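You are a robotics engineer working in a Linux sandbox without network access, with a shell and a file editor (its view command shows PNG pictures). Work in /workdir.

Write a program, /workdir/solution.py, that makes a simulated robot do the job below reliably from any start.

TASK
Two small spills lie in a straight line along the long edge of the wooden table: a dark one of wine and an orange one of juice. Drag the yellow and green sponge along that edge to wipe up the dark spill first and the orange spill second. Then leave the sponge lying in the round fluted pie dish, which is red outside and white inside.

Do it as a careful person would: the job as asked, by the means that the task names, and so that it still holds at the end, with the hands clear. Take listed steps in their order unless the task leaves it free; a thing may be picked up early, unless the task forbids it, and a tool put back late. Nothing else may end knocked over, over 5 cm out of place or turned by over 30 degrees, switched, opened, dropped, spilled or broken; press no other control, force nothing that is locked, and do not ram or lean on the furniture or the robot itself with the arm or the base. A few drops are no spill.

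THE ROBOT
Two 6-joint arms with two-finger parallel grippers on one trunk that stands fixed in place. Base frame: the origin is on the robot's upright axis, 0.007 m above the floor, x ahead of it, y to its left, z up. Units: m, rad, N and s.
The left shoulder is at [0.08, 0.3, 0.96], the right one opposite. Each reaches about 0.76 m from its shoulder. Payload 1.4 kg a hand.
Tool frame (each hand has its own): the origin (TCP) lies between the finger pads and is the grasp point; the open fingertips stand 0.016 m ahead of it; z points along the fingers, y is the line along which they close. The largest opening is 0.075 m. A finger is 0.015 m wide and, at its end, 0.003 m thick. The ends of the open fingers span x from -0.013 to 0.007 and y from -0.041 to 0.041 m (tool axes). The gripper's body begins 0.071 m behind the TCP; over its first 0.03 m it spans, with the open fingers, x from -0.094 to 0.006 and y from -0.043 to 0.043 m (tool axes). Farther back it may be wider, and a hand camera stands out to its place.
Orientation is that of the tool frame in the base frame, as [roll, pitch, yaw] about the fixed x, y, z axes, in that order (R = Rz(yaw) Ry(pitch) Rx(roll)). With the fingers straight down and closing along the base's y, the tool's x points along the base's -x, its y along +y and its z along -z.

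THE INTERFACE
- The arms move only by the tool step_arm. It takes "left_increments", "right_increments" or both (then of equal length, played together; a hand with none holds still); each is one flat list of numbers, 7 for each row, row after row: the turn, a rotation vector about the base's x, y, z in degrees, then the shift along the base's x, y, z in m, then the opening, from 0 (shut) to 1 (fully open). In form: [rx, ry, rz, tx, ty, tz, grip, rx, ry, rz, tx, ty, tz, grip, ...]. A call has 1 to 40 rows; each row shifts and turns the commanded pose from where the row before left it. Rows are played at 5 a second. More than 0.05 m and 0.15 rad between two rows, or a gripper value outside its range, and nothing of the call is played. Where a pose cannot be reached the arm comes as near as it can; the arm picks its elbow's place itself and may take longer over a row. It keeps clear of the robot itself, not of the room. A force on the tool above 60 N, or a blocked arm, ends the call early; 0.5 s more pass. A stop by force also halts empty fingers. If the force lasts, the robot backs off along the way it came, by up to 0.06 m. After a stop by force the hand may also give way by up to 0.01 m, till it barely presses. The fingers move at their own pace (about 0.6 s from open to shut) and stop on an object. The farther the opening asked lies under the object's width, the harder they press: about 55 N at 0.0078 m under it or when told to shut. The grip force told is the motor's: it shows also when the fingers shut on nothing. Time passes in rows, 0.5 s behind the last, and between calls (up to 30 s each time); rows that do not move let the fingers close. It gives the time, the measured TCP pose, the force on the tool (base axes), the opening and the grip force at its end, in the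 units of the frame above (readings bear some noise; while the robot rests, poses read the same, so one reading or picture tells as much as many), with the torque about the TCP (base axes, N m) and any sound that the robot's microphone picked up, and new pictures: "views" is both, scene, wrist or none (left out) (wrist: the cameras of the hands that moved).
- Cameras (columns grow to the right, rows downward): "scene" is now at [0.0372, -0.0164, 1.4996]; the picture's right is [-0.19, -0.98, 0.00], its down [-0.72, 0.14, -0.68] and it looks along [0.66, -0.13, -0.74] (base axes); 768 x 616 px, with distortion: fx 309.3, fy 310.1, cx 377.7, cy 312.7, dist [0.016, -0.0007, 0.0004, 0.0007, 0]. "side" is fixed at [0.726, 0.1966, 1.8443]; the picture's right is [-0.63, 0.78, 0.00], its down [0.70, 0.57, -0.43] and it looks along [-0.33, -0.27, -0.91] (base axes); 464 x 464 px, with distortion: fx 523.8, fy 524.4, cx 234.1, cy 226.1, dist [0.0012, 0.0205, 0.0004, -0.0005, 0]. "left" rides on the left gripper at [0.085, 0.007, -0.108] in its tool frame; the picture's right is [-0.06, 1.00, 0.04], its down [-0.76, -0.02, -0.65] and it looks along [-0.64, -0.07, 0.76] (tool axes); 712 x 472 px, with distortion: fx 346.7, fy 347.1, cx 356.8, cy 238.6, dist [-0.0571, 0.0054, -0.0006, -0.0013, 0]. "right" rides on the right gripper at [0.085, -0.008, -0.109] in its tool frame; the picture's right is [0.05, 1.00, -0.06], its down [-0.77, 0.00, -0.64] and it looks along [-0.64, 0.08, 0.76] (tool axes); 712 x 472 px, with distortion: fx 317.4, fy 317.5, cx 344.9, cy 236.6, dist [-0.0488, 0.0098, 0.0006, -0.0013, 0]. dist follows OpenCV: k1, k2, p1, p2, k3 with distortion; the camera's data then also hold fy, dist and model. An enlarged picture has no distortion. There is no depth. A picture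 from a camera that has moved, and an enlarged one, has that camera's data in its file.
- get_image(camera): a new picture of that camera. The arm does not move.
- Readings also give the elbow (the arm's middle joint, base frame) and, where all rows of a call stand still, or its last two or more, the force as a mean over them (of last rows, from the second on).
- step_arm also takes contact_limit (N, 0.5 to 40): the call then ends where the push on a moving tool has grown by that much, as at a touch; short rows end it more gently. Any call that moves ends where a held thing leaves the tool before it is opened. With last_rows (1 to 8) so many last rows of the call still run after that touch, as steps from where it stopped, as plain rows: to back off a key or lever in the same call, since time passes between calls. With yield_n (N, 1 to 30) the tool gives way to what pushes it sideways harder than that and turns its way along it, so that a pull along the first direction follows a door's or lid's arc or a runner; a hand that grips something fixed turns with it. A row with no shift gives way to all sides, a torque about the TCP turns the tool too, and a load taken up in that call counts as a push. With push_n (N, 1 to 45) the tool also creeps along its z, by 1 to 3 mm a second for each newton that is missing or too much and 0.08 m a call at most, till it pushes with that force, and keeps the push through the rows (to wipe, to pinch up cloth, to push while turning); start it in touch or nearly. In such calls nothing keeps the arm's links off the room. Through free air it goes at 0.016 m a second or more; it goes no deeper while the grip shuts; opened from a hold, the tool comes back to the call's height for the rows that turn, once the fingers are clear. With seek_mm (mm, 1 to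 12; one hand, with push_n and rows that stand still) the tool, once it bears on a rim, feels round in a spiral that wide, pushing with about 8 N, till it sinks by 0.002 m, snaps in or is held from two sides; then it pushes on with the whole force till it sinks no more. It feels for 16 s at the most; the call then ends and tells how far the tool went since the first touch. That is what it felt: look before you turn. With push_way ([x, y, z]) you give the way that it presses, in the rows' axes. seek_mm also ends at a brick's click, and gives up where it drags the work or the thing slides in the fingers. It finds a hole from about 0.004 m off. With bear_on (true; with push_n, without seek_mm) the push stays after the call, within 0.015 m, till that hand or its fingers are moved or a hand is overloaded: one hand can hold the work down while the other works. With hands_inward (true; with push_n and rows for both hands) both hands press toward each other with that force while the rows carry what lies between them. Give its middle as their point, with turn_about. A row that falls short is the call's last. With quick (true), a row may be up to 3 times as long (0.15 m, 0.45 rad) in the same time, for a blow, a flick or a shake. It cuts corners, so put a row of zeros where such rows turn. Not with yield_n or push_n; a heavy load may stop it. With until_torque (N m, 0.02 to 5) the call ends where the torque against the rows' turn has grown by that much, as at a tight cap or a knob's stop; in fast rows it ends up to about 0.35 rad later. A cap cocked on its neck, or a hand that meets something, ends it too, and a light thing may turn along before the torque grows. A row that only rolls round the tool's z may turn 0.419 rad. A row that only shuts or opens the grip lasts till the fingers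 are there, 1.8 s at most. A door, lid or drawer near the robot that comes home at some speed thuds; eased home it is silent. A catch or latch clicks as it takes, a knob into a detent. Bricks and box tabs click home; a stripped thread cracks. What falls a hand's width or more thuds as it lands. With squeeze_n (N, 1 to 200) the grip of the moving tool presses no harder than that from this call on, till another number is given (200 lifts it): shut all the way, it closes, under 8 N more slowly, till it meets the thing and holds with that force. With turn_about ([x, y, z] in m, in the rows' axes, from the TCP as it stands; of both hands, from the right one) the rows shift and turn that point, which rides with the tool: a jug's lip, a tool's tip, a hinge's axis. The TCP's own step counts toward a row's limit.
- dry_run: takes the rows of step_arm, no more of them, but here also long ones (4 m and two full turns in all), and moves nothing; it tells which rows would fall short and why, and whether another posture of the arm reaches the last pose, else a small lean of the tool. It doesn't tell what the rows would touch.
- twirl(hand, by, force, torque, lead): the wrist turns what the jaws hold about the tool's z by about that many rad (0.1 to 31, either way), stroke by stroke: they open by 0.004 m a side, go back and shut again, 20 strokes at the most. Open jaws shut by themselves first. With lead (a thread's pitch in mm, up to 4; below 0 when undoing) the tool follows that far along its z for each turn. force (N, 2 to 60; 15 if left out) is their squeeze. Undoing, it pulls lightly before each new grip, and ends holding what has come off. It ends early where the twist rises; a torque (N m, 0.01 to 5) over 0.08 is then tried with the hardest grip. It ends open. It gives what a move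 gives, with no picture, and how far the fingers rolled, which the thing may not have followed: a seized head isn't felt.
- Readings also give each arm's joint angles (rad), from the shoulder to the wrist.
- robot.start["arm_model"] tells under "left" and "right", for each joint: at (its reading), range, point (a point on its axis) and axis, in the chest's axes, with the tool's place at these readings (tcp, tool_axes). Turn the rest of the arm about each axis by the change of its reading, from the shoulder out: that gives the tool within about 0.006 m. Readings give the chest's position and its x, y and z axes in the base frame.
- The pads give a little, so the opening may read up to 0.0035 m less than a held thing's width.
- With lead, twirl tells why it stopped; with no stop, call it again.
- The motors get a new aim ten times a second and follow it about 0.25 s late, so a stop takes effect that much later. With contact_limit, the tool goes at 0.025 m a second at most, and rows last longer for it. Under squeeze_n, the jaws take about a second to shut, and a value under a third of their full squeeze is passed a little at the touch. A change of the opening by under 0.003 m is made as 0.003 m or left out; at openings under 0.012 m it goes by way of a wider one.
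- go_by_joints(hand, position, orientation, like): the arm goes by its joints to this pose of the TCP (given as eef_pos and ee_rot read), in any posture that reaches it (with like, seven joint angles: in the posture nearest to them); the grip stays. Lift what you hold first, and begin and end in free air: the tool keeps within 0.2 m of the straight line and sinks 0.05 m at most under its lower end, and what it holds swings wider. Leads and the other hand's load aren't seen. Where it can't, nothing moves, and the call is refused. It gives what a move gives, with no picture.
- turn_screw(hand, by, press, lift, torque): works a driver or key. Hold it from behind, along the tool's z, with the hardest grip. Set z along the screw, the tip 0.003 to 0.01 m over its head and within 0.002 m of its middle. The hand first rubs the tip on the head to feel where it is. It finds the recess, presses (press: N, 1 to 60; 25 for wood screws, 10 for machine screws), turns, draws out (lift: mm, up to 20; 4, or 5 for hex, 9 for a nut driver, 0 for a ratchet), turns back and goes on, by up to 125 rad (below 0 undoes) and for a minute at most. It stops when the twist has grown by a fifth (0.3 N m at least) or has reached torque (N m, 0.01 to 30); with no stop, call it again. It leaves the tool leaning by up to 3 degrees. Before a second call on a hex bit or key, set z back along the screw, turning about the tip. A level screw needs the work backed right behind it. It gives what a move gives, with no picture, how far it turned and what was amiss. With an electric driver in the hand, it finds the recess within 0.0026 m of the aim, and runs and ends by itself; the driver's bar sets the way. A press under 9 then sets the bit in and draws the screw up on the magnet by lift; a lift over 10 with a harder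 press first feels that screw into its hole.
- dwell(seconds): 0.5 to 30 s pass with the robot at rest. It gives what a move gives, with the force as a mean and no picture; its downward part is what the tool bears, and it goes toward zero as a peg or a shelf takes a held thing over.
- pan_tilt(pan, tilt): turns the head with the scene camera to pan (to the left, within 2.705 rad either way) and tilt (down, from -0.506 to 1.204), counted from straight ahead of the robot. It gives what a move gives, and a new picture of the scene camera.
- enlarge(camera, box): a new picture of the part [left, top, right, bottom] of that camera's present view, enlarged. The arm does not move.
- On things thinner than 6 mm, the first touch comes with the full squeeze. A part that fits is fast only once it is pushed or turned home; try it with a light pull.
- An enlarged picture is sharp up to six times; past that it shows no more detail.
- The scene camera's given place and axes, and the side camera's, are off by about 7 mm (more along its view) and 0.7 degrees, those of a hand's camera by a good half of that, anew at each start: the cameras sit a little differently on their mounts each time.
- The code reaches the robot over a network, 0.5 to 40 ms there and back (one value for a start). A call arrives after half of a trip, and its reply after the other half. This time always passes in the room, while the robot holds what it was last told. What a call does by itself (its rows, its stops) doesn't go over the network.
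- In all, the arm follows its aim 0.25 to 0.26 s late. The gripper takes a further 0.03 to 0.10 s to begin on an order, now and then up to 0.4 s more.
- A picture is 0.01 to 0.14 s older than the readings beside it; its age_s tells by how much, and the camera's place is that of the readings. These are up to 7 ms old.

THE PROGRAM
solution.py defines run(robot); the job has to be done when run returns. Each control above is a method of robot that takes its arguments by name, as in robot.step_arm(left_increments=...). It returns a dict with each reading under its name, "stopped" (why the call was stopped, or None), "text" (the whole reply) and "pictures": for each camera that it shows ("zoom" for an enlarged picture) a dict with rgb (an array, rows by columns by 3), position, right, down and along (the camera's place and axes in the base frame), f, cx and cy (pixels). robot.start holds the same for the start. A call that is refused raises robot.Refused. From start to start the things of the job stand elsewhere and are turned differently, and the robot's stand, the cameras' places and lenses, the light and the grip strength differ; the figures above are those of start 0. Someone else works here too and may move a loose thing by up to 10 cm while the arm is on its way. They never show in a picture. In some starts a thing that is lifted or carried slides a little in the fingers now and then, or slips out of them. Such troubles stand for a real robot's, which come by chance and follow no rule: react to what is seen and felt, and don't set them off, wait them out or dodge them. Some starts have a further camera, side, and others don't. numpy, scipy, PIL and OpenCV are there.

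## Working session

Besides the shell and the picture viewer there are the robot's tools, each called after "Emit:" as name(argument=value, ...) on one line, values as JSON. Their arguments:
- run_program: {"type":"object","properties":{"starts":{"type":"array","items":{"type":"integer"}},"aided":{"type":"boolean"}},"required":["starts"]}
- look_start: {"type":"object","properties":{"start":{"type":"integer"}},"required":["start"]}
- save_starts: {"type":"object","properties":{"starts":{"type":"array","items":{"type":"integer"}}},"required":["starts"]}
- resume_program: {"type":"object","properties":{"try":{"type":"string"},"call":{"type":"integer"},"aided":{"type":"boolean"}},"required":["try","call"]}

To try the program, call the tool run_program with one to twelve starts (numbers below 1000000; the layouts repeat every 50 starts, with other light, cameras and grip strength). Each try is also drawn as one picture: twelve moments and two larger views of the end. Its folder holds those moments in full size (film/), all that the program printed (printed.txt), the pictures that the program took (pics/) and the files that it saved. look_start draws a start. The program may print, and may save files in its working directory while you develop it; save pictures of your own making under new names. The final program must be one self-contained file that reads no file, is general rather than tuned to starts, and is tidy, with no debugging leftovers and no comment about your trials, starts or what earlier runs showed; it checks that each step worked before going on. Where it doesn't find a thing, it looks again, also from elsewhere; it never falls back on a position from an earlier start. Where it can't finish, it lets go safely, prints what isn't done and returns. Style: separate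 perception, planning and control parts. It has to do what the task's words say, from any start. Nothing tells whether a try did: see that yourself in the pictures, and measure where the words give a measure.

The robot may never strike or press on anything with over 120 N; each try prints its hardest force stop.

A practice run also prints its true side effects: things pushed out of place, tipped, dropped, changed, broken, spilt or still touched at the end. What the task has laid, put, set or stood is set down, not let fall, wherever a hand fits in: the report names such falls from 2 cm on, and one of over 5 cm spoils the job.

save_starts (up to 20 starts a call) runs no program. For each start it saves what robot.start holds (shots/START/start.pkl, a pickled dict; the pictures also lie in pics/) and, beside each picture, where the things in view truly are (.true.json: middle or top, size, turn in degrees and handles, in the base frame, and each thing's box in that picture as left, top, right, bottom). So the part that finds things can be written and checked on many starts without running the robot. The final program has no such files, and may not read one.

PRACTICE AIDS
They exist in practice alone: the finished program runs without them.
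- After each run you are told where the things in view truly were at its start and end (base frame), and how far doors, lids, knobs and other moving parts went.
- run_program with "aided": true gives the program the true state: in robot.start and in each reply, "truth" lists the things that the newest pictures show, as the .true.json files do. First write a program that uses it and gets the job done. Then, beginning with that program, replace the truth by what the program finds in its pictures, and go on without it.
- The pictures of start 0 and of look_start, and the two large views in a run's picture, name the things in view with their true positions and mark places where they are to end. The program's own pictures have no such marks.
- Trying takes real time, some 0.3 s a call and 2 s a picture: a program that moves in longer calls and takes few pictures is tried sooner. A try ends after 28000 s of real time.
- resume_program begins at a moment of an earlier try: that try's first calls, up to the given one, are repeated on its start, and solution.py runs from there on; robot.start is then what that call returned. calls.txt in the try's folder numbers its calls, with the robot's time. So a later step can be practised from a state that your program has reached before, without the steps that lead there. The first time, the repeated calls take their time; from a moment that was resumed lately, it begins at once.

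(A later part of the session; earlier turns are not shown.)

```bash
cd /workdir && cat src/c_plan.py
```

```text
# ======================================================================================
# Planning
# ======================================================================================

GRIP_WIDTH = 0.036      # the fingers' gap while they hold the sponge
CARRY = 0.035           # how high the sponge is carried over what lies below it
WIPE_MARGIN = 0.016     # how far the sponge's track reaches beyond a spill
CHANGE = 1.5            # the cost of letting go of the sponge and taking it anew
DRAG, DRAG_EFFORT = 2.0, 8.0   # the cost of a drag under the fingertips, and of each metre of it
# How far behind its leading edge a dragged sponge is pressed, with the cost of the risk that it tips.
LEVERS = ((0.078, 0.0), (0.056, 2.0), (0.044, 5.0), (0.039, 12.0))
BLOCKED = 1000.0        # the cost from which on a pose or a plan is impossible
YAWS = compass(24)
SPOT_SPACING = 0.03
RANDOM = np.random.default_rng(0)


@dataclass(eq=False)
class Grip:
    """The sponge between the fingers, across its width."""
    arm: Arm
    tool: np.ndarray     # the tool's pose in the sponge's frame
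    cost: float = 0.0
    opening = FULL_OPENING

    @staticmethod
    def backed_off(tool, share=1.0):
        return shifted(tool, share * (0.025 * UP - 0.05 * tool[..., :3, 2]))

    def sponge_at(self, tool):
        return tool @ np.linalg.inv(self.tool)


@dataclass(eq=False)
class Pin:
    """The sponge pressed to the table under the shut fingertips."""
    arm: Arm
    tool: np.ndarray
    opening = 0.0

    @staticmethod
    def backed_off(tool, share=1.0):
        return shifted(tool, share * 0.035 * UP)


@dataclass
class Move:
    purpose: str         # "take", "wipe", "place", "set aside", "drag" or "drag over"
    hold: object         # a Grip or a Pin
    route: np.ndarray    # tool poses that lead to where the work begins
    sponges: np.ndarray  # the sponge's poses during the work


def list_grips(arms):
    """Leaning the hand and holding the sponge off-centre both add reach."""
    return [Grip(arm, frame([-np.copysign(offset, lean), 0.0, 0.025], tool_axes(0, lean)), (offset / 0.027) ** 4 + 0.004 * abs(lean - 15))
            for arm, (lean, offset) in product(arms, [*product((-30, -15, 0, 15, 25, 35, 42), (0.0, 0.02)), (42, 0.032)])]


def list_pins():
    """Tool poses with the fingertips at the origin and the camera to one side, and their costs."""
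    azimuth, lean, roll = np.array([*product(range(-60, 61, 15), (35, 45, 54, 62, 68), (-88, -70, 70, 88)),
                                    *product(range(-40, 41, 5), (73, 77, 80), (-92, -76, 76, 92))]).T
    axes = tool_axes(azimuth, lean, roll)
    return frame(axes @ (0.003, 0.0, 0.003 - FINGERTIP), axes), 0.05 * np.maximum(lean - 54, 0) + 0.01 * (88 - abs(roll))


def drag_points(sponges, ways, lever=LEVERS[0][0]):
    """Where the fingertips press, from the sponge's origin."""
    ways = ways / length(ways)[..., None]
    to_edge = 1 / np.abs(np.einsum("...i,...ij", ways, axes_of(sponges)) / (SPONGE / 2)).max(-1, keepdims=True)
    return SPONGE[2] * UP - np.minimum(to_edge - 0.012, lever - to_edge) * ways


def rest_pose(arm):
    """Beside the robot, out of the head camera's view of the table."""
    azimuth = 55 * arm.side
    return frame(arm.base + 0.25 * heading(np.radians(azimuth)) + 0.1 * UP, tool_axes(azimuth, 20))


def first_way_to_rest(arm, tool):
    """Up and in, and only then aside, since nothing is known of the table yet."""
    out = place_of(tool)[:2] - arm.base[:2]
    place = arm.base[:2] + out * min(1.0, 0.25 / length(out))
    return [frame(at_height(place, max(1.02, place_of(tool)[2])), axes_of(tool)), rest_pose(arm)]


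def pressing(arm, tool, force):
    """The command under which the soft joints bring the tool to a pose where it exerts a force on the sponge."""
    joints = arm.solve(shifted(tool, 0.0015 * force * UP))[0]
    levers = (place_of(arm.tool(joints + 1e-4 * np.eye(6))) - place_of(arm.tool(joints))) / 1e-4
    return arm.tool(joints + levers @ force / JOINT_STIFFNESS)


def strain(room):
    """The cost of having only a share of the room that is wanted."""
    share = np.clip(room, 0, 1)
    return 3 * (1 - share) ** 2 / (share + 0.2) + BLOCKED * (room < 0)


def cheapest(costs, count):
    """The indices of the few lowest costs that are possible at all."""
    return [np.unravel_index(i, costs.shape) for i in np.argsort(costs, None)[:count] if costs.flat[i] < BLOCKED]


class Workspace:
    """Judges poses by their reach and their clearance, and finds routes between them."""

    SPONGE_SPHERES = np.array(list(product((-0.033, 0, 0.033), (-0.018, 0.018), [SPONGE[2] / 2])))
    PINS, PIN_COSTS = list_pins()

    def __init__(self, scene, caution=0.0):
        self.scene, self.caution = scene, caution   # caution: further clearance that is wanted

    def room_from_things(self, centres, radii, doubt):
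        """The share of the wanted clearance that spheres keep from the dish's wall and from the glasses."""
        dish = self.scene.dish
        x, y, z = np.moveaxis(centres - self.scene.height * UP, -1, 0)
        out = np.sqrt((x - dish.centre[0]) ** 2 + (y - dish.centre[1]) ** 2) - dish.radius + DISH_WALL
        up_the_wall = np.clip((out * DISH_WALL + z * DISH_HEIGHT) / (DISH_WALL ** 2 + DISH_HEIGHT ** 2), 0, 1)
        gap = np.sqrt((out - up_the_wall * DISH_WALL) ** 2 + (z - up_the_wall * DISH_HEIGHT) ** 2) - radii
        room = gap / (0.018 + doubt)
        above = np.maximum(z - GLASS_HEIGHT, 0)
        for glass in self.scene.glasses:
            beside = np.maximum(np.sqrt((x - glass[0]) ** 2 + (y - glass[1]) ** 2) - GLASS_RADIUS, 0)
            room = np.minimum(room, (np.sqrt(beside ** 2 + above ** 2) - radii - 0.005) / (0.03 + doubt))
        return room.min(-1)

    def arm_cost(self, arm, tools, opening, ground=0.0):
        scene = self.scene
        joints, spare = arm.solve(tools)
        room, reached = spare / 0.02, spare > 0
        centres, radii = arm.spheres(joints[reached], opening)
        # The hand's true tilt is uncertain, so parts far from the TCP need more clearance.
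        doubt = self.caution + 0.13 * np.minimum(length(centres[:1] - place_of(tools[reached][:1])[:, None]), 0.16)
        ground = np.maximum(ground, DISH_FLOOR * (length(centres[..., :2] - scene.dish.centre) < scene.dish.radius))
        above = np.maximum(centres[..., 2] - scene.height - ground, 0)
        beside = np.minimum(scene.table.inside(centres) + 0.03, 0)
        from_table = ((np.sqrt(above ** 2 + beside ** 2) - radii) / (0.003 + doubt)).min(-1)
        room[reached] = np.min([room[reached], from_table, self.room_from_things(centres, radii, doubt)], 0)
        return strain(room) + 0.4 * np.maximum(1 - spare / 0.08, 0) ** 2

    def sponge_cost(self, sponges, spills=()):
        """The sponge stays over the table, off the things on it, and off the given spills."""
        centres, radius = carried(sponges, self.SPONGE_SPHERES), SPONGE[2] / 2
        room = np.minimum(self.room_from_things(centres, radius, 0.0),
                          (self.scene.table.inside(place_of(sponges)) - 0.01) / 0.045)
        for spill in spills:
            room = np.minimum(room, (-spill.area.inside(centres).max(-1) - radius) / 0.025)
        return strain(room)

    def repetition(self, tools):
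        """What has been tried before, and has not finished the stage, costs more each time."""
        return sum(1.5 * np.exp(-(travel(tried, tools) / 0.05) ** 2) for tried in self.scene.tried)

    def handling_cost(self, hold, sponges):
        """What it costs to take or to leave the sponge in these poses."""
        tools = sponges @ hold.tool
        costs = self.arm_cost(hold.arm, tools, hold.opening)
        free = costs < BLOCKED
        costs[free] = np.maximum(costs[free], self.arm_cost(hold.arm, hold.backed_off(tools[free]), hold.opening))
        return costs + self.repetition(tools)

    def pin_costs(self, arm, tracks):
        """What it costs to lead the fingertips along each track of points, with each of the pins."""
        costs = np.zeros((len(tracks), len(self.PINS)))
        for points in np.swapaxes(tracks, 0, 1):
            i, j = np.nonzero(costs < BLOCKED)
            costs[i, j] = np.maximum(costs[i, j], self.arm_cost(arm, shifted(self.PINS[j], points[i]), Pin.opening))
        return costs + self.PIN_COSTS + self.repetition(shifted(self.PINS, tracks[:, :1]))

    def sight_gap(self, arm, tools, point):
        """How far the arm keeps from the head camera's line of sight to a point on the table."""
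        centres, radii = arm.spheres(arm.solve(tools)[0], FULL_OPENING)
        sight = at_height(point, self.scene.height) - self.scene.eye
        return (length(np.cross(centres - self.scene.eye, sight)) / length(sight) - radii).min(-1)

    def lookout(self, hold, sponge, count=1500):
        """A pose well clear of everything, in which both the hand's and the head's camera see the sponge."""
        spins = RANDOM.normal(size=(count, 3)) * RANDOM.uniform(0, 0.5, (count, 1))
        axes = Rotation.from_rotvec(spins).as_matrix() @ axes_of(sponge @ hold.tool)
        sights, distances = RANDOM.uniform((-0.6, -0.3, 1), (-0.3, 0.3, 1), (count, 3)), RANDOM.uniform(0.18, 0.32, count)
        sights = np.einsum("nij,nj->ni", axes, sights * (distances / length(sights))[:, None])
        tools = frame(place_of(sponge) - sights - axes @ CAMERA_IN_TOOL, axes)
        line_of_sight = place_of(sponge) - sights[:, None] * np.linspace(0.3, 0.9, 8)[:, None]
        blocking = np.maximum(1 - self.room_from_things(line_of_sight, 0.01, 0.0), 0)
        hiding = np.maximum(1 - self.sight_gap(hold.arm, tools, place_of(sponge)) / 0.04, 0)
        costs = self.arm_cost(hold.arm, tools, FULL_OPENING, SPONGE[2]) + blocking + hiding + 4 * distances + 0.5 * length(spins)
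        return tools[costs.argmin()]

    def detours(self, arm, start, end, grip, count=160):
        """Tool poses scattered about the way between two others."""
        first, last = arm.solve(np.array([start, end]))[0]
        tools = arm.tool(first + RANDOM.random((count, 1)) * (last - first))
        scatter = np.linspace(0, 1, count)[:, None] * RANDOM.normal(size=(count, 4))
        scatter[:, 2] = np.abs(scatter[:, 2])
        if grip is None:
            return shifted(tools, 0.13 * scatter[:, :3])
        sponges, height = grip.sponge_at(tools), self.scene.height + CARRY + 0.09 * scatter[:, 2]
        return lying(place_of(sponges) + 0.1 * scatter[:, :3], height, yaw_of(sponges) + 0.6 * scatter[:, 3]) @ grip.tool

    def route(self, arm, start, end, opening, grip=None):
        """Tool poses that lead from start to end, empty-handed or with the sponge; None if there is no way."""
        def pose_cost(tools):
            if grip is None:
                return self.arm_cost(arm, tools, opening, SPONGE[2])
            sponges = grip.sponge_at(tools)
            return (self.arm_cost(arm, tools, opening) + self.sponge_cost(sponges, self.scene.spills[1:])
                    + 8 * np.maximum(place_of(sponges)[..., 2] - self.scene.height - CARRY, 0))

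        def leg_cost(origins, targets):
            tools = between(origins, targets, 28)
            costs = pose_cost(tools)
            costs = np.where(travel(start, tools) < 0.03, np.minimum(costs, 30), costs)
            under_way = np.minimum(travel(start, tools), travel(tools, end)) > 0.03
            return (travel(origins, targets) * (1 + 3 * costs.mean(-1)) + 0.2 * (costs * under_way).max(-1)
                    + BLOCKED * (costs.max(-1) >= BLOCKED))

        vias = np.r_[[start, end], self.detours(arm, start, end, grip)]
        first, last = leg_cost(start, vias), leg_cost(vias, end)
        i, j = (np.r_[np.arange(len(vias)), RANDOM.choice(np.argsort(legs)[:70], 300)] for legs in (first, last))
        totals = first[i] + leg_cost(vias[i], vias[j]) + last[j] + 0.03 * (i > 1)
        best = totals.argmin()
        return np.array([vias[i[best]], vias[j[best]], end]) if totals[best] < BLOCKED else None


def half_extents(yaws):
    """How far the sponge's sole reaches along and across a line, when it is turned against it."""
    return np.moveaxis(carried(lying([0, 0], 0, yaws), sponge_points(margin=-0.004)).max(-2)[..., :2], -1, 0)


class Planner:
    """Chooses the next move, looking ahead through the stages that are left: each spill, then the dish."""

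    def __init__(self, scene, grips):
        self.scene, self.grips, self.space = scene, grips, Workspace(scene)
        self.arms = list(dict.fromkeys(grip.arm for grip in grips))
        along, across = (np.arange(0.06 - half, half - 0.05, SPOT_SPACING) for half in scene.table.half)
        self.centres = scene.table.to_base(np.stack(np.meshgrid(along, across), -1))
        self.cells = KDTree(self.centres.reshape(-1, 2))
        self.spots = lying(self.centres[:, :, None], scene.height, YAWS)
        lines = [spill.area.to_base(spill.wet.centre + np.outer(np.arange(-0.14, 0.14, 0.012), (1, 0))) for spill in scene.spills]
        self.sites = KDTree(np.concatenate([self.cells.data, *lines]))
        tops = lying(self.sites.data, scene.height + SPONGE[2], 0.0)
        tracks = place_of(np.stack([tops, Pin.backed_off(tops)], 1))
        self.site_costs = np.hstack([self.space.pin_costs(arm, tracks) for arm in self.arms]).astype(np.float32)
        self.onward = []   # for each stage: what is still to pay once the sponge is let go at each spot
        self.now = self.later = self.leaving = None
        self.look_ahead()

    def near(self, values, sponges):
        """The values of the spots that are nearest to the given poses."""
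        cells = self.cells.query(place_of(sponges)[..., :2])[1]
        turns = np.round(yaw_of(sponges) / YAWS[1]).astype(int) % values.shape[-1]
        return values.reshape(-1, values.shape[-1])[cells, turns]

    def pinning(self, tracks):
        """Roughly what it costs to lead the fingertips along tracks of points, with the best arm and pin."""
        return self.site_costs[self.sites.query(tracks[..., :2])[1]].max(-2).min(-1)

    def strokes(self, stage):
        """Ways to wipe along the edge in a grip, over a spill and back in a second lane, and their costs."""
        spill, paths, costs = self.scene.spills[stage], [], []
        styles = ((0.16, WIPE_MARGIN, 0.0), (0.08, WIPE_MARGIN, 0.3), (0.04, WIPE_MARGIN, 1.0), (0.04, 0.004, 2.5))
        for yaw, (run_up, margin, cost) in product(YAWS, styles):
            along, across = half_extents(yaw)
            lane = max(spill.wet.half[1] + margin - across, margin / 2)
            end = max(spill.wet.half[0] - along, -0.01) + 2 * margin + 0.02 * abs(np.sin(2 * yaw))
            corners = np.array([(-run_up, -lane), (end, -lane), (end, lane), (-min(run_up, 0.07), lane)])
            paths.append(lying(spill.area.to_base(spill.wet.centre + corners), self.scene.height, spill.area.yaw + yaw))
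            costs.append(cost + 40 * lane)
        paths = np.array(paths)
        return paths, costs + self.space.sponge_cost(paths, self.scene.spills[stage + 1:]).max(-1)

    def drags_over(self, stage, sponges):
        """For each pose, the drag that joins the spills' line and goes over a spill, and its cost."""
        spill, yaws = self.scene.spills[stage], yaw_of(sponges)
        x, y = np.moveaxis(spill.area.to_local(place_of(sponges)) - spill.wet.centre, -1, 0)
        along, across = half_extents(yaws - spill.area.yaw)
        way, slack = np.where(x < 0, 1, -1), across - spill.wet.half[1] - 0.01
        lane = np.where(slack > 0, np.clip(y, -slack / 2, slack / 2), np.copysign(slack, y))
        run_up = np.maximum(np.abs(x) - spill.wet.half[0], 0.001)
        swerve = np.clip(lane - y, -0.6 * run_up, 0.6 * run_up)
        end = way * (spill.wet.half[0] + along + 0.012)
        corners = np.stack([np.stack([x, x + way * np.minimum(run_up, 3 * np.abs(swerve) + 0.001), end], -1),
                            np.stack([y, y + swerve, y + swerve], -1)], -1)
        paths = lying(spill.area.to_base(spill.wet.centre + corners), self.scene.height, yaws[..., None])
        missed = np.abs(y + swerve - lane) + np.maximum(-slack, 0) + np.maximum(spill.wet.half[0] - np.abs(x), 0)
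        passed = np.linspace(paths[..., 1:, :, :], paths[..., :-1, :, :], 4, endpoint=False)
        return paths, (DRAG + DRAG_EFFORT * np.abs(end - x) + 300 * missed + BLOCKED * (missed > 0.03)
                       + self.space.sponge_cost(passed, self.scene.spills[stage + 1:]).max((0, -1)))

    def placings(self, arm):
        """Ways from above the rim down to the dish's floor, and their costs; tilting the sponge adds reach."""
        dish = self.scene.dish
        floor = at_height(dish.centre, self.scene.height + DISH_FLOOR)
        out = at_height(floor - arm.base, 0.0)
        out /= length(out)
        poses, costs = [], []
        offsets = np.linspace(0, dish.radius - DISH_WALL - 0.027, 9)
        for offset, tilt, gap in product(offsets, np.radians([-16, -8, 0, 8, 16, 24, 36]), (0, 0.012)):
            pose = frame(floor - offset * out, turn("z", YAWS) @ turn("y", -tilt))
            corners = carried(pose, sponge_points())
            rise = gap + (floor[2] + dish.depth_profile(corners) - corners[..., 2]).max(-1)
            poses.append(shifted(pose, rise[:, None] * UP))
            costs.append(12 * offset + (rise / 0.01) ** 2)
        way_in = np.outer((1.0, 0.5, 0.0), (DISH_HEIGHT - DISH_FLOOR + CARRY) * UP - DISH_WALL * out)
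        paths = shifted(np.concatenate(poses)[:, None], way_in)
        return paths, np.concatenate(costs) + np.minimum(self.space.sponge_cost(paths), (BLOCKED, 2, 2)).max(-1)

    def work(self, stage, arm):
        """The ways to do a stage in a grip, and what they cost whatever the grip."""
        return self.strokes(stage) if stage < len(self.scene.spills) else self.placings(arm)

    def work_costs(self, stage, grip, work):
        paths, costs = work
        moving = self.space.arm_cost(grip.arm, paths @ grip.tool, GRIP_WIDTH).max(-1)
        if stage < len(self.scene.spills):
            return costs + moving
        return costs + np.maximum(moving, self.space.handling_cost(grip, paths[:, -1]))

    def distance_to(self, stage, sponges):
        places = [spill.area.centre for spill in self.scene.spills] + [self.scene.dish.centre]
        return length(place_of(sponges)[..., :2] - places[stage])

    def drags_between_spots(self):
        """For each two spots: the spots on the line between them, and what it costs to drag along it."""
        cells = self.cells.data
        lines, ways = np.linspace(cells[:, None], cells, 7, axis=2), cells - cells[:, None]
        behind = 0.025 * ways / np.maximum(length(ways), SPOT_SPACING)[..., None]
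        pinning = [self.pinning(tracks) for tracks in lines[:, :, ::3] - behind[:, :, None]]
        return self.cells.query(lines)[1], DRAG + DRAG_EFFORT * length(ways) + np.minimum(pinning, 50)

    def look_ahead(self):
        """Work back from the last stage. For each grip this gives what the next stage costs (now), what
        those after it cost (later), and what all cost if the sponge is first set down at a spot (leaving)."""
        spills, spots, space = self.scene.spills, self.spots, self.space
        handling = np.stack([space.handling_cost(grip, spots) for grip in self.grips], -1)
        lines, dragging = self.drags_between_spots()
        best = np.zeros(len(self.grips))
        for stage in reversed(range(len(spills) + 1)):
            works = {arm: self.work(stage, arm) for arm in self.arms}
            self.now, self.later = np.array([self.work_costs(stage, g, works[g.arm]).min() for g in self.grips]), best
            direct = self.now + self.later + self.distance_to(stage, spots)[..., None]
            crowding = space.sponge_cost(spots, spills[stage + 1:]) + BLOCKED * self.scene.dish.covers(spots)
            drags = dragging[..., None] + crowding.reshape(-1, len(YAWS))[lines].max(2)
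            by_drag = by_change = np.inf
            if stage < len(spills):
                paths, by_drag = self.drags_over(stage, spots)
                touches = drag_points(spots, place_of(paths[..., -1, :, :]) - place_of(spots))[..., None, :]
                by_drag += self.pinning(place_of(paths) + touches) + self.near(self.onward[0], paths[..., -1, :, :])
            for _ in range(4):
                onward = (handling + [grip.cost for grip in self.grips] + np.minimum(direct, by_change)).min(-1)
                onward = np.minimum(np.minimum(onward, np.roll(onward, len(YAWS) // 2, -1)), by_drag)
                # The sponge never comes to lie quite as planned, so a spot's neighbours count too.
                around = ndimage.uniform_filter(np.minimum(onward, onward.min() + 6), 3, mode=("nearest", "nearest", "wrap"))
                onward = CHANGE + crowding + np.maximum(onward, (onward + around) / 2)
                self.leaving = handling + (onward + space.sponge_cost(spots, spills[stage:]))[..., None]
                by_change = self.leaving.min((0, 1, 2)) + 0.2
                by_drag = np.minimum(by_drag, (drags + onward.reshape(-1, len(YAWS))).min(1).reshape(onward.shape))
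            self.onward.insert(0, onward)
            best = np.minimum(self.now + self.later, by_change)

    def grip_choices(self):
        """The cheapest ways to grip the sponge where it lies, each with its cost."""
        sponges = self.scene.sponge @ lying([0, 0], 0, compass(2))
        to_spots = np.array([travel(sponge, self.spots) for sponge in sponges])
        costs = np.array([grip.cost + self.space.handling_cost(grip, sponges)
                          + np.minimum(self.now[i] + self.later[i] + self.distance_to(0, sponges),
                                       (self.leaving[..., i] + to_spots).min((1, 2, 3)))
                          for i, grip in enumerate(self.grips)])
        return [(costs[i, side], Move("take", self.grips[i], None, sponges[[side]])) for i, side in cheapest(costs, 5)]

    def drag_paths(self):
        """The ways to drag the sponge from where it lies, to a better spot or (the last) over the spill, and their costs."""
        sponge, spills = self.scene.sponge, self.scene.spills
        here, far = place_of(sponge), self.centres[length(self.centres - place_of(sponge)[:2]) > 0.04]
        ends = lying(np.r_[(here + 0.03 * heading(YAWS))[:, :2], far], self.scene.height, yaw_of(sponge))
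        paths = np.linspace(sponge, ends, 3, axis=1)
        costs = (DRAG + DRAG_EFFORT * travel(sponge, ends) + self.near(self.onward[0], ends)
                 + self.space.sponge_cost(between(sponge, ends, 8), spills[1:])[:, 1:].max(-1))
        if not spills:
            return paths, costs, ["drag"] * len(ends)
        path, cost = self.drags_over(0, sponge[None])
        cost += self.near(self.onward[1], path[:, -1]) - 0.5
        return np.r_[paths, path], np.r_[costs, cost], ["drag"] * len(ends) + ["drag over"]

    def drag_choices(self, to_beat):
        """The cheapest ways to drag the sponge, each with its cost."""
        sponge, choices = self.scene.sponge, []
        paths, costs, purposes = self.drag_paths()
        for (i,), (lever, risk), arm in product(cheapest(costs, len(costs)), LEVERS, self.arms):
            if costs[i] + risk < to_beat + 0.3:
                path = paths[i]
                places = place_of(np.r_[path[:1], between(path[:2], path[1:], 5).reshape(-1, 4, 4), Pin.backed_off(path[::2])])
                places += drag_points(sponge, place_of(path[-1] - path[0]), lever)
                totals = costs[i] + risk + self.space.pin_costs(arm, places[None])[0]
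                tool = np.linalg.inv(sponge) @ shifted(self.space.PINS[totals.argmin()], places[0])
                choices.append((totals.min(), Move(purposes[i], Pin(arm, tool), None, path)))
                to_beat = min(to_beat, totals.min())
        return [choice for choice in choices if choice[0] < BLOCKED]

    def begin(self):
        """The next move of an empty hand; its route ends where the hand looks at the sponge."""
        choices = self.grip_choices()
        choices += self.drag_choices(choices[0][0] if choices else BLOCKED)
        for _, move in sorted(choices, key=lambda choice: choice[0])[:8]:
            arm = move.hold.arm
            wary = Workspace(self.scene, caution=0.015 if arm.calibrated else 0.03)
            move.route = wary.route(arm, rest_pose(arm), wary.lookout(move.hold, move.sponges[0]), FULL_OPENING)
            if move.route is not None:
                return move
        raise Setback("no hand can get to the sponge and go on with it")

    def proceed(self, grip, tool):
        """The next move with the sponge in hand: the next stage, or to a spot where another hold takes over."""
        index, work = self.grips.index(grip), self.work(0, grip.arm)
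        paths = [*work[0], *self.spots.reshape(-1, 1, 4, 4)]
        costs = np.r_[self.work_costs(0, grip, work) + self.later[index] - 0.5, self.leaving[..., index].ravel()]
        starts = np.array([path[0] for path in paths])
        starts[:, 2, 3] = np.maximum(starts[:, 2, 3], self.scene.height + CARRY)
        starts = starts @ grip.tool
        way = travel(tool, starts)
        # Where no route leads to the best choices, nearer ones are tried.
        for (i,) in dict.fromkeys(choice for weight in (1, 3, 8) for choice in cheapest(costs + weight * way, 4)):
            route = self.space.route(grip.arm, tool, starts[i], GRIP_WIDTH, grip)
            if route is not None:
                purpose = "set aside" if i >= len(work[0]) else "wipe" if self.scene.spills else "place"
                return Move(purpose, grip, route, paths[i])
        raise Setback("there is no way on with the sponge")


def way_out_of_sight(scene, grip, tool):
    """A route that takes arm and sponge out of the head camera's view of the spill that is due."""
    space, area, held = Workspace(scene, caution=0.02), scene.spills[0].area, grip.sponge_at(tool)
    steps = RANDOM.uniform(-1, 1, (3000, 3)) * (0.22, 0.22, 0.7)
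    sponges = lying(place_of(held) + steps, scene.height + CARRY, yaw_of(held) + steps[:, 2])
    tools = sponges @ grip.tool
    costs = space.arm_cost(grip.arm, tools, GRIP_WIDTH) + space.sponge_cost(sponges, scene.spills) + 4 * travel(tool, tools)
    costs += strain((space.sight_gap(grip.arm, tools, area.centre) - area.half.max() - 0.035) / 0.03)
    for choice in cheapest(costs + BLOCKED * scene.dish.covers(sponges), 3):
        route = space.route(grip.arm, tool, tools[choice], GRIP_WIDTH, grip)
        if route is not None:
            return route
    return None
```

```bash
cd /workdir && cat src/d_ctrl.py; cat dev/trace.py; cat dev/sub.py
```

```text
# ======================================================================================
# Control
# ======================================================================================

BRISK, STEADY, SLOW, CREEP = 0.035, 0.022, 0.012, 0.007   # m a row
SET_FORCE, DRAG_FORCE, WIPE_FORCE = 2.0, 2.7, 4.5        # N
SPONGE_FRICTION = 0.8


class Rig:
    """Moves the arms, and keeps their commanded poses and their latest readings."""

    def __init__(self, robot):
        self.robot, self.reply = robot, robot.start
        self.arms = Arm("left", 1.0), Arm("right", -1.0)
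        self.command = {arm: self.pose(arm) for arm in self.arms}
        self.opening = {arm: FULL_OPENING for arm in self.arms}

    def pose(self, arm):
        axes = Rotation.from_euler("xyz", self.reply[f"{arm.name}_ee_rot"]).as_matrix()
        return frame(self.reply[f"{arm.name}_eef_pos"] - arm.error, axes)

    def aim(self, arm):
        return shifted(self.command[arm], -arm.error)

    def width(self, arm):
        return self.reply[f"{arm.name}_grip_width"]

    def grips(self, arm):
        return self.reply[f"{arm.name}_grip_force"] > 1.0

    def move(self, arm, poses, pace, rest=0):
        """Go through the poses in straight lines, then stand still for some rows."""
        for _ in range(8):
            aims = [self.aim(arm)]
            for pose in poses:
                shift, spin = difference(aims[-1], pose)
                count = int(max(length(shift), length(spin) / 4) / pace + 0.99)
                aims.extend(between(aims[-1], pose, count) if count else [])
            poses = self.play(arm, arm.within_reach(np.array(aims + aims[-1:] * rest))[1:])
            if not len(poses):
                return
        raise Setback(f"the {arm.name} arm keeps stopping")

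    def play(self, arm, aims):
        """Play a row for each aim; returns those that are left if a mere squashing of the sponge stops the arm."""
        for first in range(0, len(aims), 40):
            part = np.r_[[self.aim(arm)], aims[first:first + 40]]
            shifts, spins = difference(part[:-1], part[1:])
            rows = np.c_[np.degrees(spins), shifts, np.full(len(shifts), self.opening[arm] / FULL_OPENING)]
            self.reply = self.robot.step_arm(**{f"{arm.name}_increments": rows.ravel().tolist()})
            self.command[arm] = shifted(part[-1], arm.error)
            reason = self.reply["stopped"] or ("it does not follow" if travel(part[-1], self.pose(arm)) > 0.08 else None)
            if reason:
                self.command_outright(arm, self.pose(arm))
                squashed = re.search(r"row (\d+).*held thing left", reason)
                if squashed and self.grips(arm):
                    return aims[first + int(squashed[1]) - 1:]
                raise Setback(f"the {arm.name} arm stopped: {reason}")
        return []

    def command_outright(self, arm, pose):
        """Rows only change the command, and a stop shifts it; naming a pose close by makes it known again."""
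        self.command[arm] = target = shifted(pose, arm.error)
        try:
            self.reply = self.robot.go_by_joints(
                hand=arm.name, position=place_of(target).tolist(), like=list(self.reply[f"{arm.name}_joint angles"]),
                orientation=Rotation.from_matrix(axes_of(target)).as_euler("xyz").tolist())
        except self.robot.Refused:
            self.command[arm] = shifted(self.pose(arm), arm.error)

    def go_to_rest(self, arm, route):
        self.move(arm, route, BRISK)
        self.command_outright(arm, route[-1])
        self.opening[arm] = FULL_OPENING

    def set_opening(self, arm, opening):
        self.opening[arm] = opening
        self.move(arm, [], SLOW, rest=3)

    def settle_at(self, arm, pose):
        """Go to a pose nearby, correcting the command until the readings agree with it, most closely along
        the line on which the fingers close; returns whether they do."""
        for attempt in range(8):
            error = place_of(pose) - place_of(self.pose(arm))
            if attempt and length(error @ axes_of(pose) / (0.004, 0.0015, 0.004)) < 0.75 + 0.25 * attempt:
                return True
            step = np.clip(0.7 * error, -0.005, 0.005) if attempt else error
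            lead = place_of(self.aim(arm)) + step - place_of(pose)
            self.move(arm, [shifted(pose, np.clip(lead, -0.015, 0.015))], CREEP, rest=1)
        return False

    def slide(self, arm, tools, force, pace):
        """Press the sponge on the table at the first pose, and pull it through the others."""
        commands = [pressing(arm, tools[0], -force * UP)]
        for start, end in zip(tools, tools[1:]):
            way = place_of(end) - place_of(start)
            push = force * (SPONGE_FRICTION * way / length(way) - UP)
            commands += [pressing(arm, tool, push) for tool in (start, *between(start, end, 1 + int(length(way) / 0.06)))]
        self.move(arm, commands, pace, rest=1)
        self.move(arm, [pressing(arm, tools[-1], -force / 2 * UP)], pace)


# ======================================================================================
# The job
# ======================================================================================

MOST_STEPS, MOST_SETBACKS = 50, 12


class Job:
    def __init__(self, robot):
        self.rig = Rig(robot)
        self.eyes = Eyes(self.rig)
        self.scene = self.eyes.scene
        self.grips = list_grips(self.rig.arms)
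        self.hold = None       # the Grip or Pin of the hand that is away from its rest
        self.carrying = False

    def run(self):
        for arm in self.rig.arms:
            self.eyes.hand_view(arm)
            self.rig.go_to_rest(arm, first_way_to_rest(arm, self.rig.pose(arm)))
        setbacks, step = 0, self.advance
        for _ in range(MOST_STEPS):
            try:
                if step():
                    print("The sponge lies in the pie dish.")
                    return
                step = self.advance
            except (Setback, self.rig.robot.Refused) as setback:
                print(f"Setback: {setback}.")
                setbacks, step = setbacks + 1, self.withdraw
                if setbacks == MOST_SETBACKS:
                    break
        self.give_up()

    def advance(self):
        """Do the next step; returns whether the whole job is seen to be done."""
        scene = self.scene
        if self.carrying:
            move = Planner(scene, self.grips).proceed(self.hold, self.rig.aim(self.hold.arm))
        else:
            self.eyes.survey()
            if not scene.spills and scene.dish.holds(scene.sponge):
                return True
            move = Planner(scene, self.grips).begin()
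        steps = {"take": self.take, "wipe": self.wipe, "place": self.place, "set aside": self.set_aside,
                 "drag": self.drag, "drag over": self.drag}
        steps[move.purpose](move)
        return False

    def calibrate(self, expected, tolerance):
        """Tie the hand's readings to the map by where its camera sees the sponge; returns the tool's pose there."""
        seen = self.eyes.measure_sponge(self.hold.arm, expected)
        if seen is None or length(place_of(seen) - place_of(expected)) > tolerance or seen[:, 0] @ expected[:, 0] < 0.975:
            raise Setback("the hand's camera does not show the sponge where it was")
        self.hold.arm.error += place_of(seen) - place_of(expected)
        return frame(place_of(expected), axes_of(seen)) @ self.hold.tool

    def approach(self, move):
        """Bring the hand just above the sponge, looking on the way; returns the tool's pose at the sponge."""
        rig, hold, arm, sponge = self.rig, move.hold, move.hold.arm, move.sponges[0]
        self.hold = hold
        self.scene.tried.append(sponge @ hold.tool)
        rig.move(arm, move.route, BRISK, rest=2)
        if sponge_has_moved(self.eyes.glance(), sponge):
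            raise Setback("the sponge has been moved")
        tool = sponge @ hold.tool if arm.calibrated else self.calibrate(sponge, 0.07)
        space = Workspace(self.scene)
        route = space.route(arm, rig.aim(arm), hold.backed_off(tool), hold.opening)
        if route is None or space.handling_cost(hold, move.sponges).max() >= BLOCKED:
            raise Setback("the hand has no room at the sponge")
        rig.opening[arm], arm.calibrated = hold.opening, False
        rig.move(arm, route, STEADY, rest=1)
        rig.settle_at(arm, hold.backed_off(tool, 0.65))
        tool, arm.calibrated = self.calibrate(sponge, 0.022), True
        return tool

    def take(self, move):
        """A finger that came down on the sponge's edge would flip it, so the last bit is done in small steps."""
        rig, hold, tool = self.rig, move.hold, self.approach(move)
        rig.settle_at(hold.arm, hold.backed_off(tool, 0.45))
        tool = self.calibrate(move.sponges[0], 0.01)
        for share in (0.36, 0.2, 0.0):
            if not rig.settle_at(hold.arm, hold.backed_off(tool, share)):
                raise Setback("the fingers did not get down beside the sponge")
        self.carrying = True
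        rig.set_opening(hold.arm, GRIP_WIDTH)
        self.carry([shifted(tool, CARRY * UP)], SLOW)

    def drag(self, move):
        tool = self.approach(move)
        if move.purpose == "drag over":
            self.scene.spills[0].wipes += 1
        self.rig.slide(move.hold.arm, shifted(tool, place_of(move.sponges) - place_of(move.sponges[0])), DRAG_FORCE, CREEP)
        self.withdraw()

    def carry(self, route, pace=STEADY):
        self.rig.move(self.hold.arm, route, pace)
        if not self.rig.grips(self.hold.arm):
            raise Setback("the sponge is not between the fingers")

    def wipe(self, move):
        spill, tools = self.scene.spills[0], move.sponges @ self.hold.tool
        self.carry(move.route)
        spill.wipes += 1
        self.rig.slide(self.hold.arm, tools, WIPE_FORCE, SLOW)
        self.carry([shifted(tools[-1], CARRY * UP)], SLOW)
        route = way_out_of_sight(self.scene, self.hold, self.rig.aim(self.hold.arm))
        if route is not None:
            self.carry(route)
        if route is None or not self.eyes.update_spills(self.eyes.glance()):
            self.withdraw()

    def place(self, move):
        centre = self.scene.dish.centre
        self.carry(move.route)
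        self.eyes.glance()
        if length(self.scene.dish.centre - centre) < 0.012:
            self.withdraw(move.sponges[-1])

    def set_aside(self, move):
        self.carry(move.route)
        self.withdraw(move.sponges[-1])

    def let_go(self):
        """Open the fingers and back off; foam that clings to a fingertip is set down once more."""
        rig, grip, arm = self.rig, self.hold, self.hold.arm
        rig.set_opening(arm, FULL_OPENING)
        down, pressed = rig.pose(arm), rig.aim(arm)
        for aside in (0.0, 0.006, -0.006, 0.012, -0.012):
            if aside:
                rig.move(arm, [shifted(pressed, aside * axes_of(down)[:, 1])], SLOW, rest=2)
            rig.move(arm, [down, grip.backed_off(down, 1.15)], SLOW, rest=1)
            if not self.eyes.sponge_clings(arm, grip.sponge_at(down), grip.sponge_at(rig.pose(arm))):
                return

    def withdraw(self, sponge=None):
        """Set the sponge down, in the given pose or where it is, let go, and return to rest."""
        rig, hold, scene = self.rig, self.hold, self.scene
        if hold is None:
            return
        arm, carrying, self.carrying = hold.arm, self.carrying, False
        if carrying and rig.grips(arm):
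            if sponge is None:
                held = hold.sponge_at(rig.pose(arm))
                sponge = lying(place_of(held), scene.height + DISH_FLOOR * scene.dish.holds(held), yaw_of(held))
            rig.move(arm, [pressing(arm, sponge @ hold.tool, -SET_FORCE * UP)], SLOW, rest=1)
        if rig.opening[arm] == GRIP_WIDTH:
            self.let_go()
        elif place_of(rig.pose(arm))[2] < scene.height + SPONGE[2] + CARRY:
            rig.move(arm, [shifted(rig.pose(arm), 0.005 * UP), hold.backed_off(rig.pose(arm), 1.2)], SLOW)
        route = Workspace(scene, caution=0.015).route(arm, rig.aim(arm), rest_pose(arm), rig.opening[arm])
        if route is None:
            raise Setback("the hand has no free way back")
        rig.go_to_rest(arm, route)
        self.hold = None

    def give_up(self):
        try:
            self.withdraw()
        except (Setback, self.rig.robot.Refused) as setback:
            print(f"Setback: {setback}.")
        spills = [spill.name for spill in self.scene.spills] if self.scene.spills is not None else ["wine", "juice"]
        print("Not done:", ", ".join([f"wiping up the {name} spill" for name in spills] + ["leaving the sponge in the pie dish"]))


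def run(robot):
    Job(robot).run()


# ---------------- dev only ----------------
def hs(m):
    h=m.hold; T=h.tool if isinstance(h,Grip) else m.sponges[0]@h.tool
    z=T[:3,2]; lean=np.degrees(np.arccos(-z[2])); az=np.degrees(np.arctan2(z[1],z[0]))
    if isinstance(h,Grip): return f"{h.arm.name[0].upper()}grip{lean*np.sign(z[0]+1e-9):.0f}/{abs(T[0,3])*1000:.0f}"
    r=tool_axes(az,lean).T@T[:3,:3]
    return f"{h.arm.name[0].upper()}pin({az:.0f},{lean:.0f},{np.degrees(np.arctan2(r[1,0],r[0,0])):.0f})"
def run(robot):
    import sys, pickle, time, traceback
    out = sys.stdout
    sys.stdout = open('log.txt', 'w', buffering=1)
    np.set_printoptions(linewidth=200, suppress=True, precision=3)
    brief = []
    def ps(p): return 'None' if p is None else f"({p[0,3]:.3f},{p[1,3]:.3f},{p[2,3]:.3f},{np.degrees(yaw_of(p))%180:.0f})"
    first = {}
    def ts(r):
        o = ''
        for s in r.get('truth', []):
            if s['name']=='sponge':
                c=np.array(s['corners']);e=[c[1]-c[0]+c[2]-c[3],c[2]-c[1]+c[3]-c[0]];L=[np.linalg.norm(x[:2]) for x in e];k=int(np.argmax(L))
                o += f"truth {s['centre']} {np.degrees(np.arctan2(e[k][1],e[k][0]))%180:.0f} top {s['top_z']} "
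            elif s['name'] in ('pie dish', 'wine glass'):
                old = first.setdefault(s['name'], [])
                if not any(length(np.array(s['centre']) - c) < 0.002 for c in old): old.append(np.array(s['centre'])); o += f"NEW {s['name']} {s['centre']} "
        return o
    shots = []
    class R:
        start = robot.start; Refused = robot.Refused
        def __getattr__(s, name):
            def f(**k):
                try: r = getattr(robot, name)(**k)
                except robot.Refused as e: print('    REFUSED', name, e); brief.append('(refused)'); raise
                if r.get('stopped'): print('    STOPPED', r['stopped']); brief.append('(stop)')
                if 'out of reach' in r['text']: print('    REACH', [l for l in r['text'].split('\n') if 'reach' in l]); brief.append('(reach)')
                if 'sound' in r['text'] or 'hear' in r['text']: print('    SOUND', [l for l in r['text'].split('\n') if 'sound' in l or 'hear' in l]); brief.append('(sound)')
                if r.get('pictures'):
                    print(f'  pic{len(shots)}', name, k.get('camera'), ts(r))
                    shots.append(dict(name=name, pictures=r['pictures'], truth=r.get('truth'), reply={a: b for a, b in job.rig.reply.items() if a != 'pictures'}, errors=[a.error.copy() for a in job.rig.arms],
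                        scene=pickle.loads(pickle.dumps(__import__('dataclasses').asdict(job.scene)))))
                return r
            return f
    job = Job(R())
    def wrap(cls, name, before=None, after=None):
        old = getattr(cls, name)
        def f(*a, **k):
            if before: before(*a, **k)
            r = old(*a, **k)
            if after: after(r, *a, **k)
            return r
        setattr(cls, name, f)
    def moved(r, s, arm, *a, **k):
        d, w = difference(s.aim(arm), s.pose(arm)); q = s.reply; hand = arm.name
        print(f"    t={q['t']:.1f} {hand} at {place_of(s.pose(arm))} err {(d*1000).round()} rot {np.degrees(w).round(1)} F {q[hand+'_force']} w {q[hand+'_grip_width']} {q[hand+'_grip_force']}")
    wrap(Rig, 'move', None, moved)
    def mv(m, *a):
        print(m.purpose, hs(m), *[ps(p) for p in m.sponges], 'via', *[ps(p) for p in m.route])
        brief.append({'take': hs(m), 'drag': hs(m), 'drag over': hs(m)}.get(m.purpose, m.purpose.split()[-1]) + (':' + job.scene.spills[0].name if m.purpose in ('wipe', 'drag over') else ''))
    for n in ('begin', 'proceed'): wrap(Planner, n, None, mv)
    def ms(r, s, h, e):
        shots[-1]['expected'] = e
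        print('  measured', ps(r), 'expected', ps(e), 'error so far', h.error)
    wrap(Eyes, 'measure_sponge', None, ms)
    def sp(c): return ' '.join(f"{p.name} {p.area.centre} wet {(p.wet.centre*1000).round()} {(p.wet.half*1000).round()}" for p in c.spills)
    def sv(r, s, *a):
        c = s.scene; print('  scene sponge', ps(c.sponge), 'dish', c.dish.centre, round(c.dish.radius, 3), 'glasses', *c.glasses, sp(c))
    wrap(Eyes, 'survey', None, sv); wrap(Eyes, 'glance', None, sv)
    wrap(Eyes, 'update_spills', None, lambda r, s, p: print('  spill visible', r, sp(s.scene)))
    wrap(Setback, '__init__', lambda s, t: brief.append('[' + t[:70] + ']'))
    wrap(Job, 'give_up', lambda s, *a: brief.append('GIVE UP'))
    try:
        job.run()
    except Exception:
        print(traceback.format_exc()); brief.append('CRASH ' + traceback.format_exc()[-400:])
    for s in shots:
        for p in s['pictures'].values(): p.pop('rgb')
    pickle.dump(shots, open('shots.pkl', 'wb'))
    print(' '.join(brief)); sys.stdout = out; print(' '.join(brief))
def sub(path, *pairs):
    path='/workdir/src/'+{'a':'a_model.py','b':'b_perc.py','c':'c_plan.py','d':'d_ctrl.py'}[path] if len(path)==1 else path
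    s=open(path).read()
    for a,b in zip(pairs[::2],pairs[1::2]):
        assert s.count(a)==1,(path,a,s.count(a))
        s=s.replace(a,b)
    open(path,'w').write(s)
def cut(path, start, end, new):
    path='/workdir/src/'+{'a':'a_model.py','b':'b_perc.py','c':'c_plan.py','d':'d_ctrl.py'}[path] if len(path)==1 else path
    s=open(path).read(); assert s.count(start)==1,(start,s.count(start))
    i=s.index(start); j=s.index(end,i+1) if end else len(s)
    open(path,'w').write(s[:i]+new+s[j:])
```

```bash
cd /workdir && sed -n 45,230p src/b_perc.py
```

```text
        circle = heading(compass(16))[:, :2]
        self.hidden |= self.cover(*(centre + radius * circle @ np.linalg.svd([centre - self.position])[2][1:]
                                    for centre, radius in zip(centres, radii)))

    def hide_vessel(self, centre, foot, rim):
        """Ignore a round vessel; its foot and its rim are each a (radius, height)."""
        circle = heading(compass(24))[:, :2]
        self.hidden |= self.cover(np.concatenate([at_height(centre + radius * circle, z) for radius, z in (foot, rim)]))


class TopView:
    """A picture redrawn from straight above, on a level rectangle."""

    def __init__(self, picture, area, height, step):
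        self.step = step
        along, across = (np.arange(-half, half, step) for half in area.half)
        self.points = area.to_base(np.stack(np.meshgrid(along, across), -1))
        pixels = picture.project(at_height(self.points, height)).astype(np.float32)
        self.rgb = cv2.remap(picture.rgb, pixels, None, cv2.INTER_LINEAR)
        self.seen = cv2.remap(1 - picture.hidden, pixels, None, cv2.INTER_NEAREST) > 0


def hsv(rgb):
    """Hue in degrees (-60 to 300), saturation and value (0 to 1)."""
    smooth = cv2.GaussianBlur(rgb.astype(np.float32) / 255, (0, 0), 1.0)
    hue, saturation, value = cv2.split(cv2.cvtColor(smooth, cv2.COLOR_RGB2HSV))
    return (hue + 60) % 360 - 60, saturation, value


def linear_colours(rgb):
    return cv2.split(cv2.GaussianBlur((rgb.astype(np.float32) / 255) ** 2.2, (0, 0), 0.8))


def morph(mask, operation, radius):
    kernel = cv2.getStructuringElement(cv2.MORPH_ELLIPSE, (2 * radius + 1, 2 * radius + 1))
    return cv2.morphologyEx(mask.astype(np.uint8), operation, kernel) > 0


def blobs(mask, least):
    """The connected parts of a mask with at least so many pixels, largest first."""
    _, labels, stats, _ = cv2.connectedComponentsWithStats(mask.astype(np.uint8))
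    areas = stats[1:, cv2.CC_STAT_AREA]
    return [labels == i + 1 for i in np.argsort(-areas) if areas[i] >= least]


def outline(mask, seen):
    """Rows and columns round the largest part of a mask, without those next to the unseen."""
    contours = cv2.findContours(mask.astype(np.uint8), cv2.RETR_EXTERNAL, cv2.CHAIN_APPROX_NONE)[0]
    columns, rows = max(contours, key=len)[:, 0].T
    certain = morph(np.pad(seen, 1), cv2.MORPH_ERODE, 3)[rows + 1, columns + 1]
    return rows[certain], columns[certain]


def smallest_rectangle(points):
    centre, size, angle = cv2.minAreaRect((1000 * points).astype(np.float32))
    yaw = np.radians(angle + (90 if size[0] < size[1] else 0))
    return Rectangle(np.array(centre) / 1000, yaw % np.pi, np.sort(size)[::-1] / 2000)


def aligned_rectangle(points, yaw):
    axes = turn("z", yaw)[:2, :2]
    low, high = (points @ axes).min(0), (points @ axes).max(0)
    return Rectangle(axes @ (low + high) / 2, yaw, (high - low) / 2)


def find_table(picture, height):
    """The wooden top: the largest smooth brown patch, with each side moved onto its edge."""
    view = TopView(picture, Rectangle(np.array([0.6, 0.0]), 0.0, np.array([0.45, 0.9])), height, 0.004)
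    hue, saturation, value = hsv(view.rgb)
    chroma = saturation * value
    slope = np.hypot(*np.gradient(np.log(value + 0.02)))
    wood = view.seen & (hue > -8) & (hue < 45) & (saturation > 0.3) & (slope < 0.07)
    least = round(0.08 / view.step ** 2)
    if wood.sum() < least:
        return None
    wood &= chroma > 0.55 * np.sort(chroma[wood])[-least]
    patches = blobs(morph(wood, cv2.MORPH_OPEN, 3), least)
    if not patches:
        return None
    rough = smallest_rectangle(view.points[patches[0]]).grown(np.array([0.35, 0.1]))
    fits = [snap_to_edges(picture, replace(rough, yaw=rough.yaw + change), height)
            for change in np.radians(np.arange(-8, 8.1, 0.5))]
    table = max(fits, key=lambda fit: fit[0])[1]
    return table if table.half[0] > 1.3 * table.half[1] > 0.2 else None


def first_peak(profile):
    """Index of the first peak that is at least half as high as the highest."""
    return np.argmax((profile == ndimage.maximum_filter1d(profile, 5)) & (profile >= 0.5 * profile.max()))


def snap_to_edges(picture, area, height):
    """How sharply the brown ends at four lines within an area, and the rectangle that they make."""
    view = TopView(picture, area, height, 0.003)
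    _, saturation, value = hsv(view.rgb)
    strength, sides = 0.0, []
    for axis, half in zip((1, 0), area.half):
        rise = (np.gradient(saturation * value, axis=axis) * view.seen).sum(1 - axis)
        middle = len(rise) // 2
        first, last = middle - first_peak(rise[middle::-1]), middle + first_peak(-rise[middle:])
        strength += rise[first] - rise[last]
        sides.append(np.array([first, last]) * view.step - half)
    return strength, Rectangle(area.to_base(np.mean(sides, 1)), area.yaw, np.ptp(sides, axis=1) / 2)


def fit_circle(points):
    """Centre, radius, and which of the points lie on the circle."""
    linear = np.linalg.lstsq(np.c_[2 * points, np.ones(len(points))], length(points) ** 2, rcond=None)[0]
    guess = np.r_[linear[:2], np.sqrt(linear[2] + linear[:2] @ linear[:2])]
    fit = optimize.least_squares(lambda x: length(points - x[:2]) - x[2], guess, loss="cauchy", f_scale=0.003)
    return fit.x[:2], fit.x[2], np.abs(fit.fun) < 0.006


def find_dish(picture, table, height):
    """The pie dish: a large pale patch whose outline is a circle at the height of the rim."""
    view = TopView(picture, table.grown(0.08), height + DISH_HEIGHT, 0.002)
    pale = cv2.GaussianBlur(view.rgb[..., 1], (0, 0), 1.0)
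    top = view.seen & (table.inside(view.points) > 0)
    if not top.any():
        return None
    wood, white = np.percentile(pale[top], [40, 97])
    for patch in blobs(morph(view.seen & (pale > 0.55 * wood + 0.45 * white), cv2.MORPH_OPEN, 2), 2000):
        rim = view.points[outline(patch, view.seen)]
        if len(rim) < 100:
            continue
        centre, radius, on_circle = fit_circle(rim)
        if 0.09 < radius < 0.17 and on_circle.mean() > 0.6 and on_circle.sum() * view.step > 2.2 * radius:
            return Dish(centre, radius + 0.002)
    return None


def sponge_colours(rgb):
    """Masks of the green scourer and of the yellow foam."""
    hue, saturation, value = hsv(rgb)
    green = (hue > 72) & (hue < 185) & (saturation > 0.16) & (saturation * value > 0.03)
    yellow = (hue > 38) & (hue <= 72) & (saturation > 0.45) & (value > 0.12)
    return morph(green, cv2.MORPH_OPEN, 2), morph(yellow, cv2.MORPH_OPEN, 2)


def find_sponge(picture, table, height):
    """The sponge's pose, from the outline of its green layer."""
    view = TopView(picture, table.grown(0.04), height + SPONGE[2] - SCOURER / 2, 0.001)
    for patch in blobs(sponge_colours(view.rgb)[0] & view.seen, 3000):
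        top = smallest_rectangle(view.points[patch])
        if np.abs(2 * top.half - SPONGE[:2]).max() < 0.014 and table.inside(top.centre) > -0.01:
            return lying(top.centre, height, top.yaw)
    return None


def sponge_has_moved(picture, sponge):
    """Whether green shows beside the place where the sponge lay, or is missing on its top."""
    area = Rectangle(place_of(sponge)[:2], yaw_of(sponge), SPONGE[:2] / 2)
    view = TopView(picture, area.grown(0.05), place_of(sponge)[2] + SPONGE[2] - SCOURER / 2, 0.001)
    green, depth = sponge_colours(view.rgb)[0], area.inside(view.points)
    return bool(blobs(view.seen & np.where(green, depth < -0.008, depth > 0.008), 150))


def find_edges(picture, tint, pose, corners, reach):
    """Points on a block's outline, the outline's normals there, and the pixels nearby where a tint ends."""
    corners = corners[ConvexHull(picture.project(carried(pose, corners)), qhull_options="QJ").vertices]
    following = np.roll(corners, -1, 0)
    sides = picture.project(carried(pose, following)) - picture.project(carried(pose, corners))
    side, share = np.divmod(np.interp(np.arange(60) / 60 * length(sides).sum(),
                                      np.r_[0, np.cumsum(length(sides))], range(len(sides) + 1)), 1)
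    side = side.astype(int)
    points = corners[side] + share[:, None] * (following - corners)[side]
    normals = sides[side, ::-1] * (1, -1) / length(sides[side])[:, None]
    pixels = picture.project(carried(pose, points))[:, None] + np.arange(-reach, reach, 0.25)[:, None] * normals[:, None]
    profiles, seen = (cv2.remap(layer, pixels.astype(np.float32), None, cv2.INTER_LINEAR)
                      for layer in (tint, 1 - picture.hidden))
    drops = -ndimage.gaussian_filter1d(profiles, 5, order=1, mode="nearest") * ndimage.minimum_filter1d(seen, 25)
    sharp = (seen[:, 4 * reach] > 0) & (drops.max(1) > 0.007)
    return points[sharp], normals[sharp], pixels[sharp, drops[sharp].argmax(1)]


def fit_block(picture, layers, guess):
    """How many edge points agree with the best pose near a guess, and that pose."""
    def pose(x):
        return frame(place_of(guess) + 0.1 * x[:3], Rotation.from_rotvec(x[3:]).as_matrix() @ axes_of(guess))

    def gaps(x):
        return ((picture.project(carried(pose(x), points)) - pixels) * normals).sum(1)

    x = np.zeros(6)
    for reach in (36, 24, 16, 10, 7, 5):
        edges = [find_edges(picture, tint, pose(x), corners, reach) for tint, corners in layers]
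```

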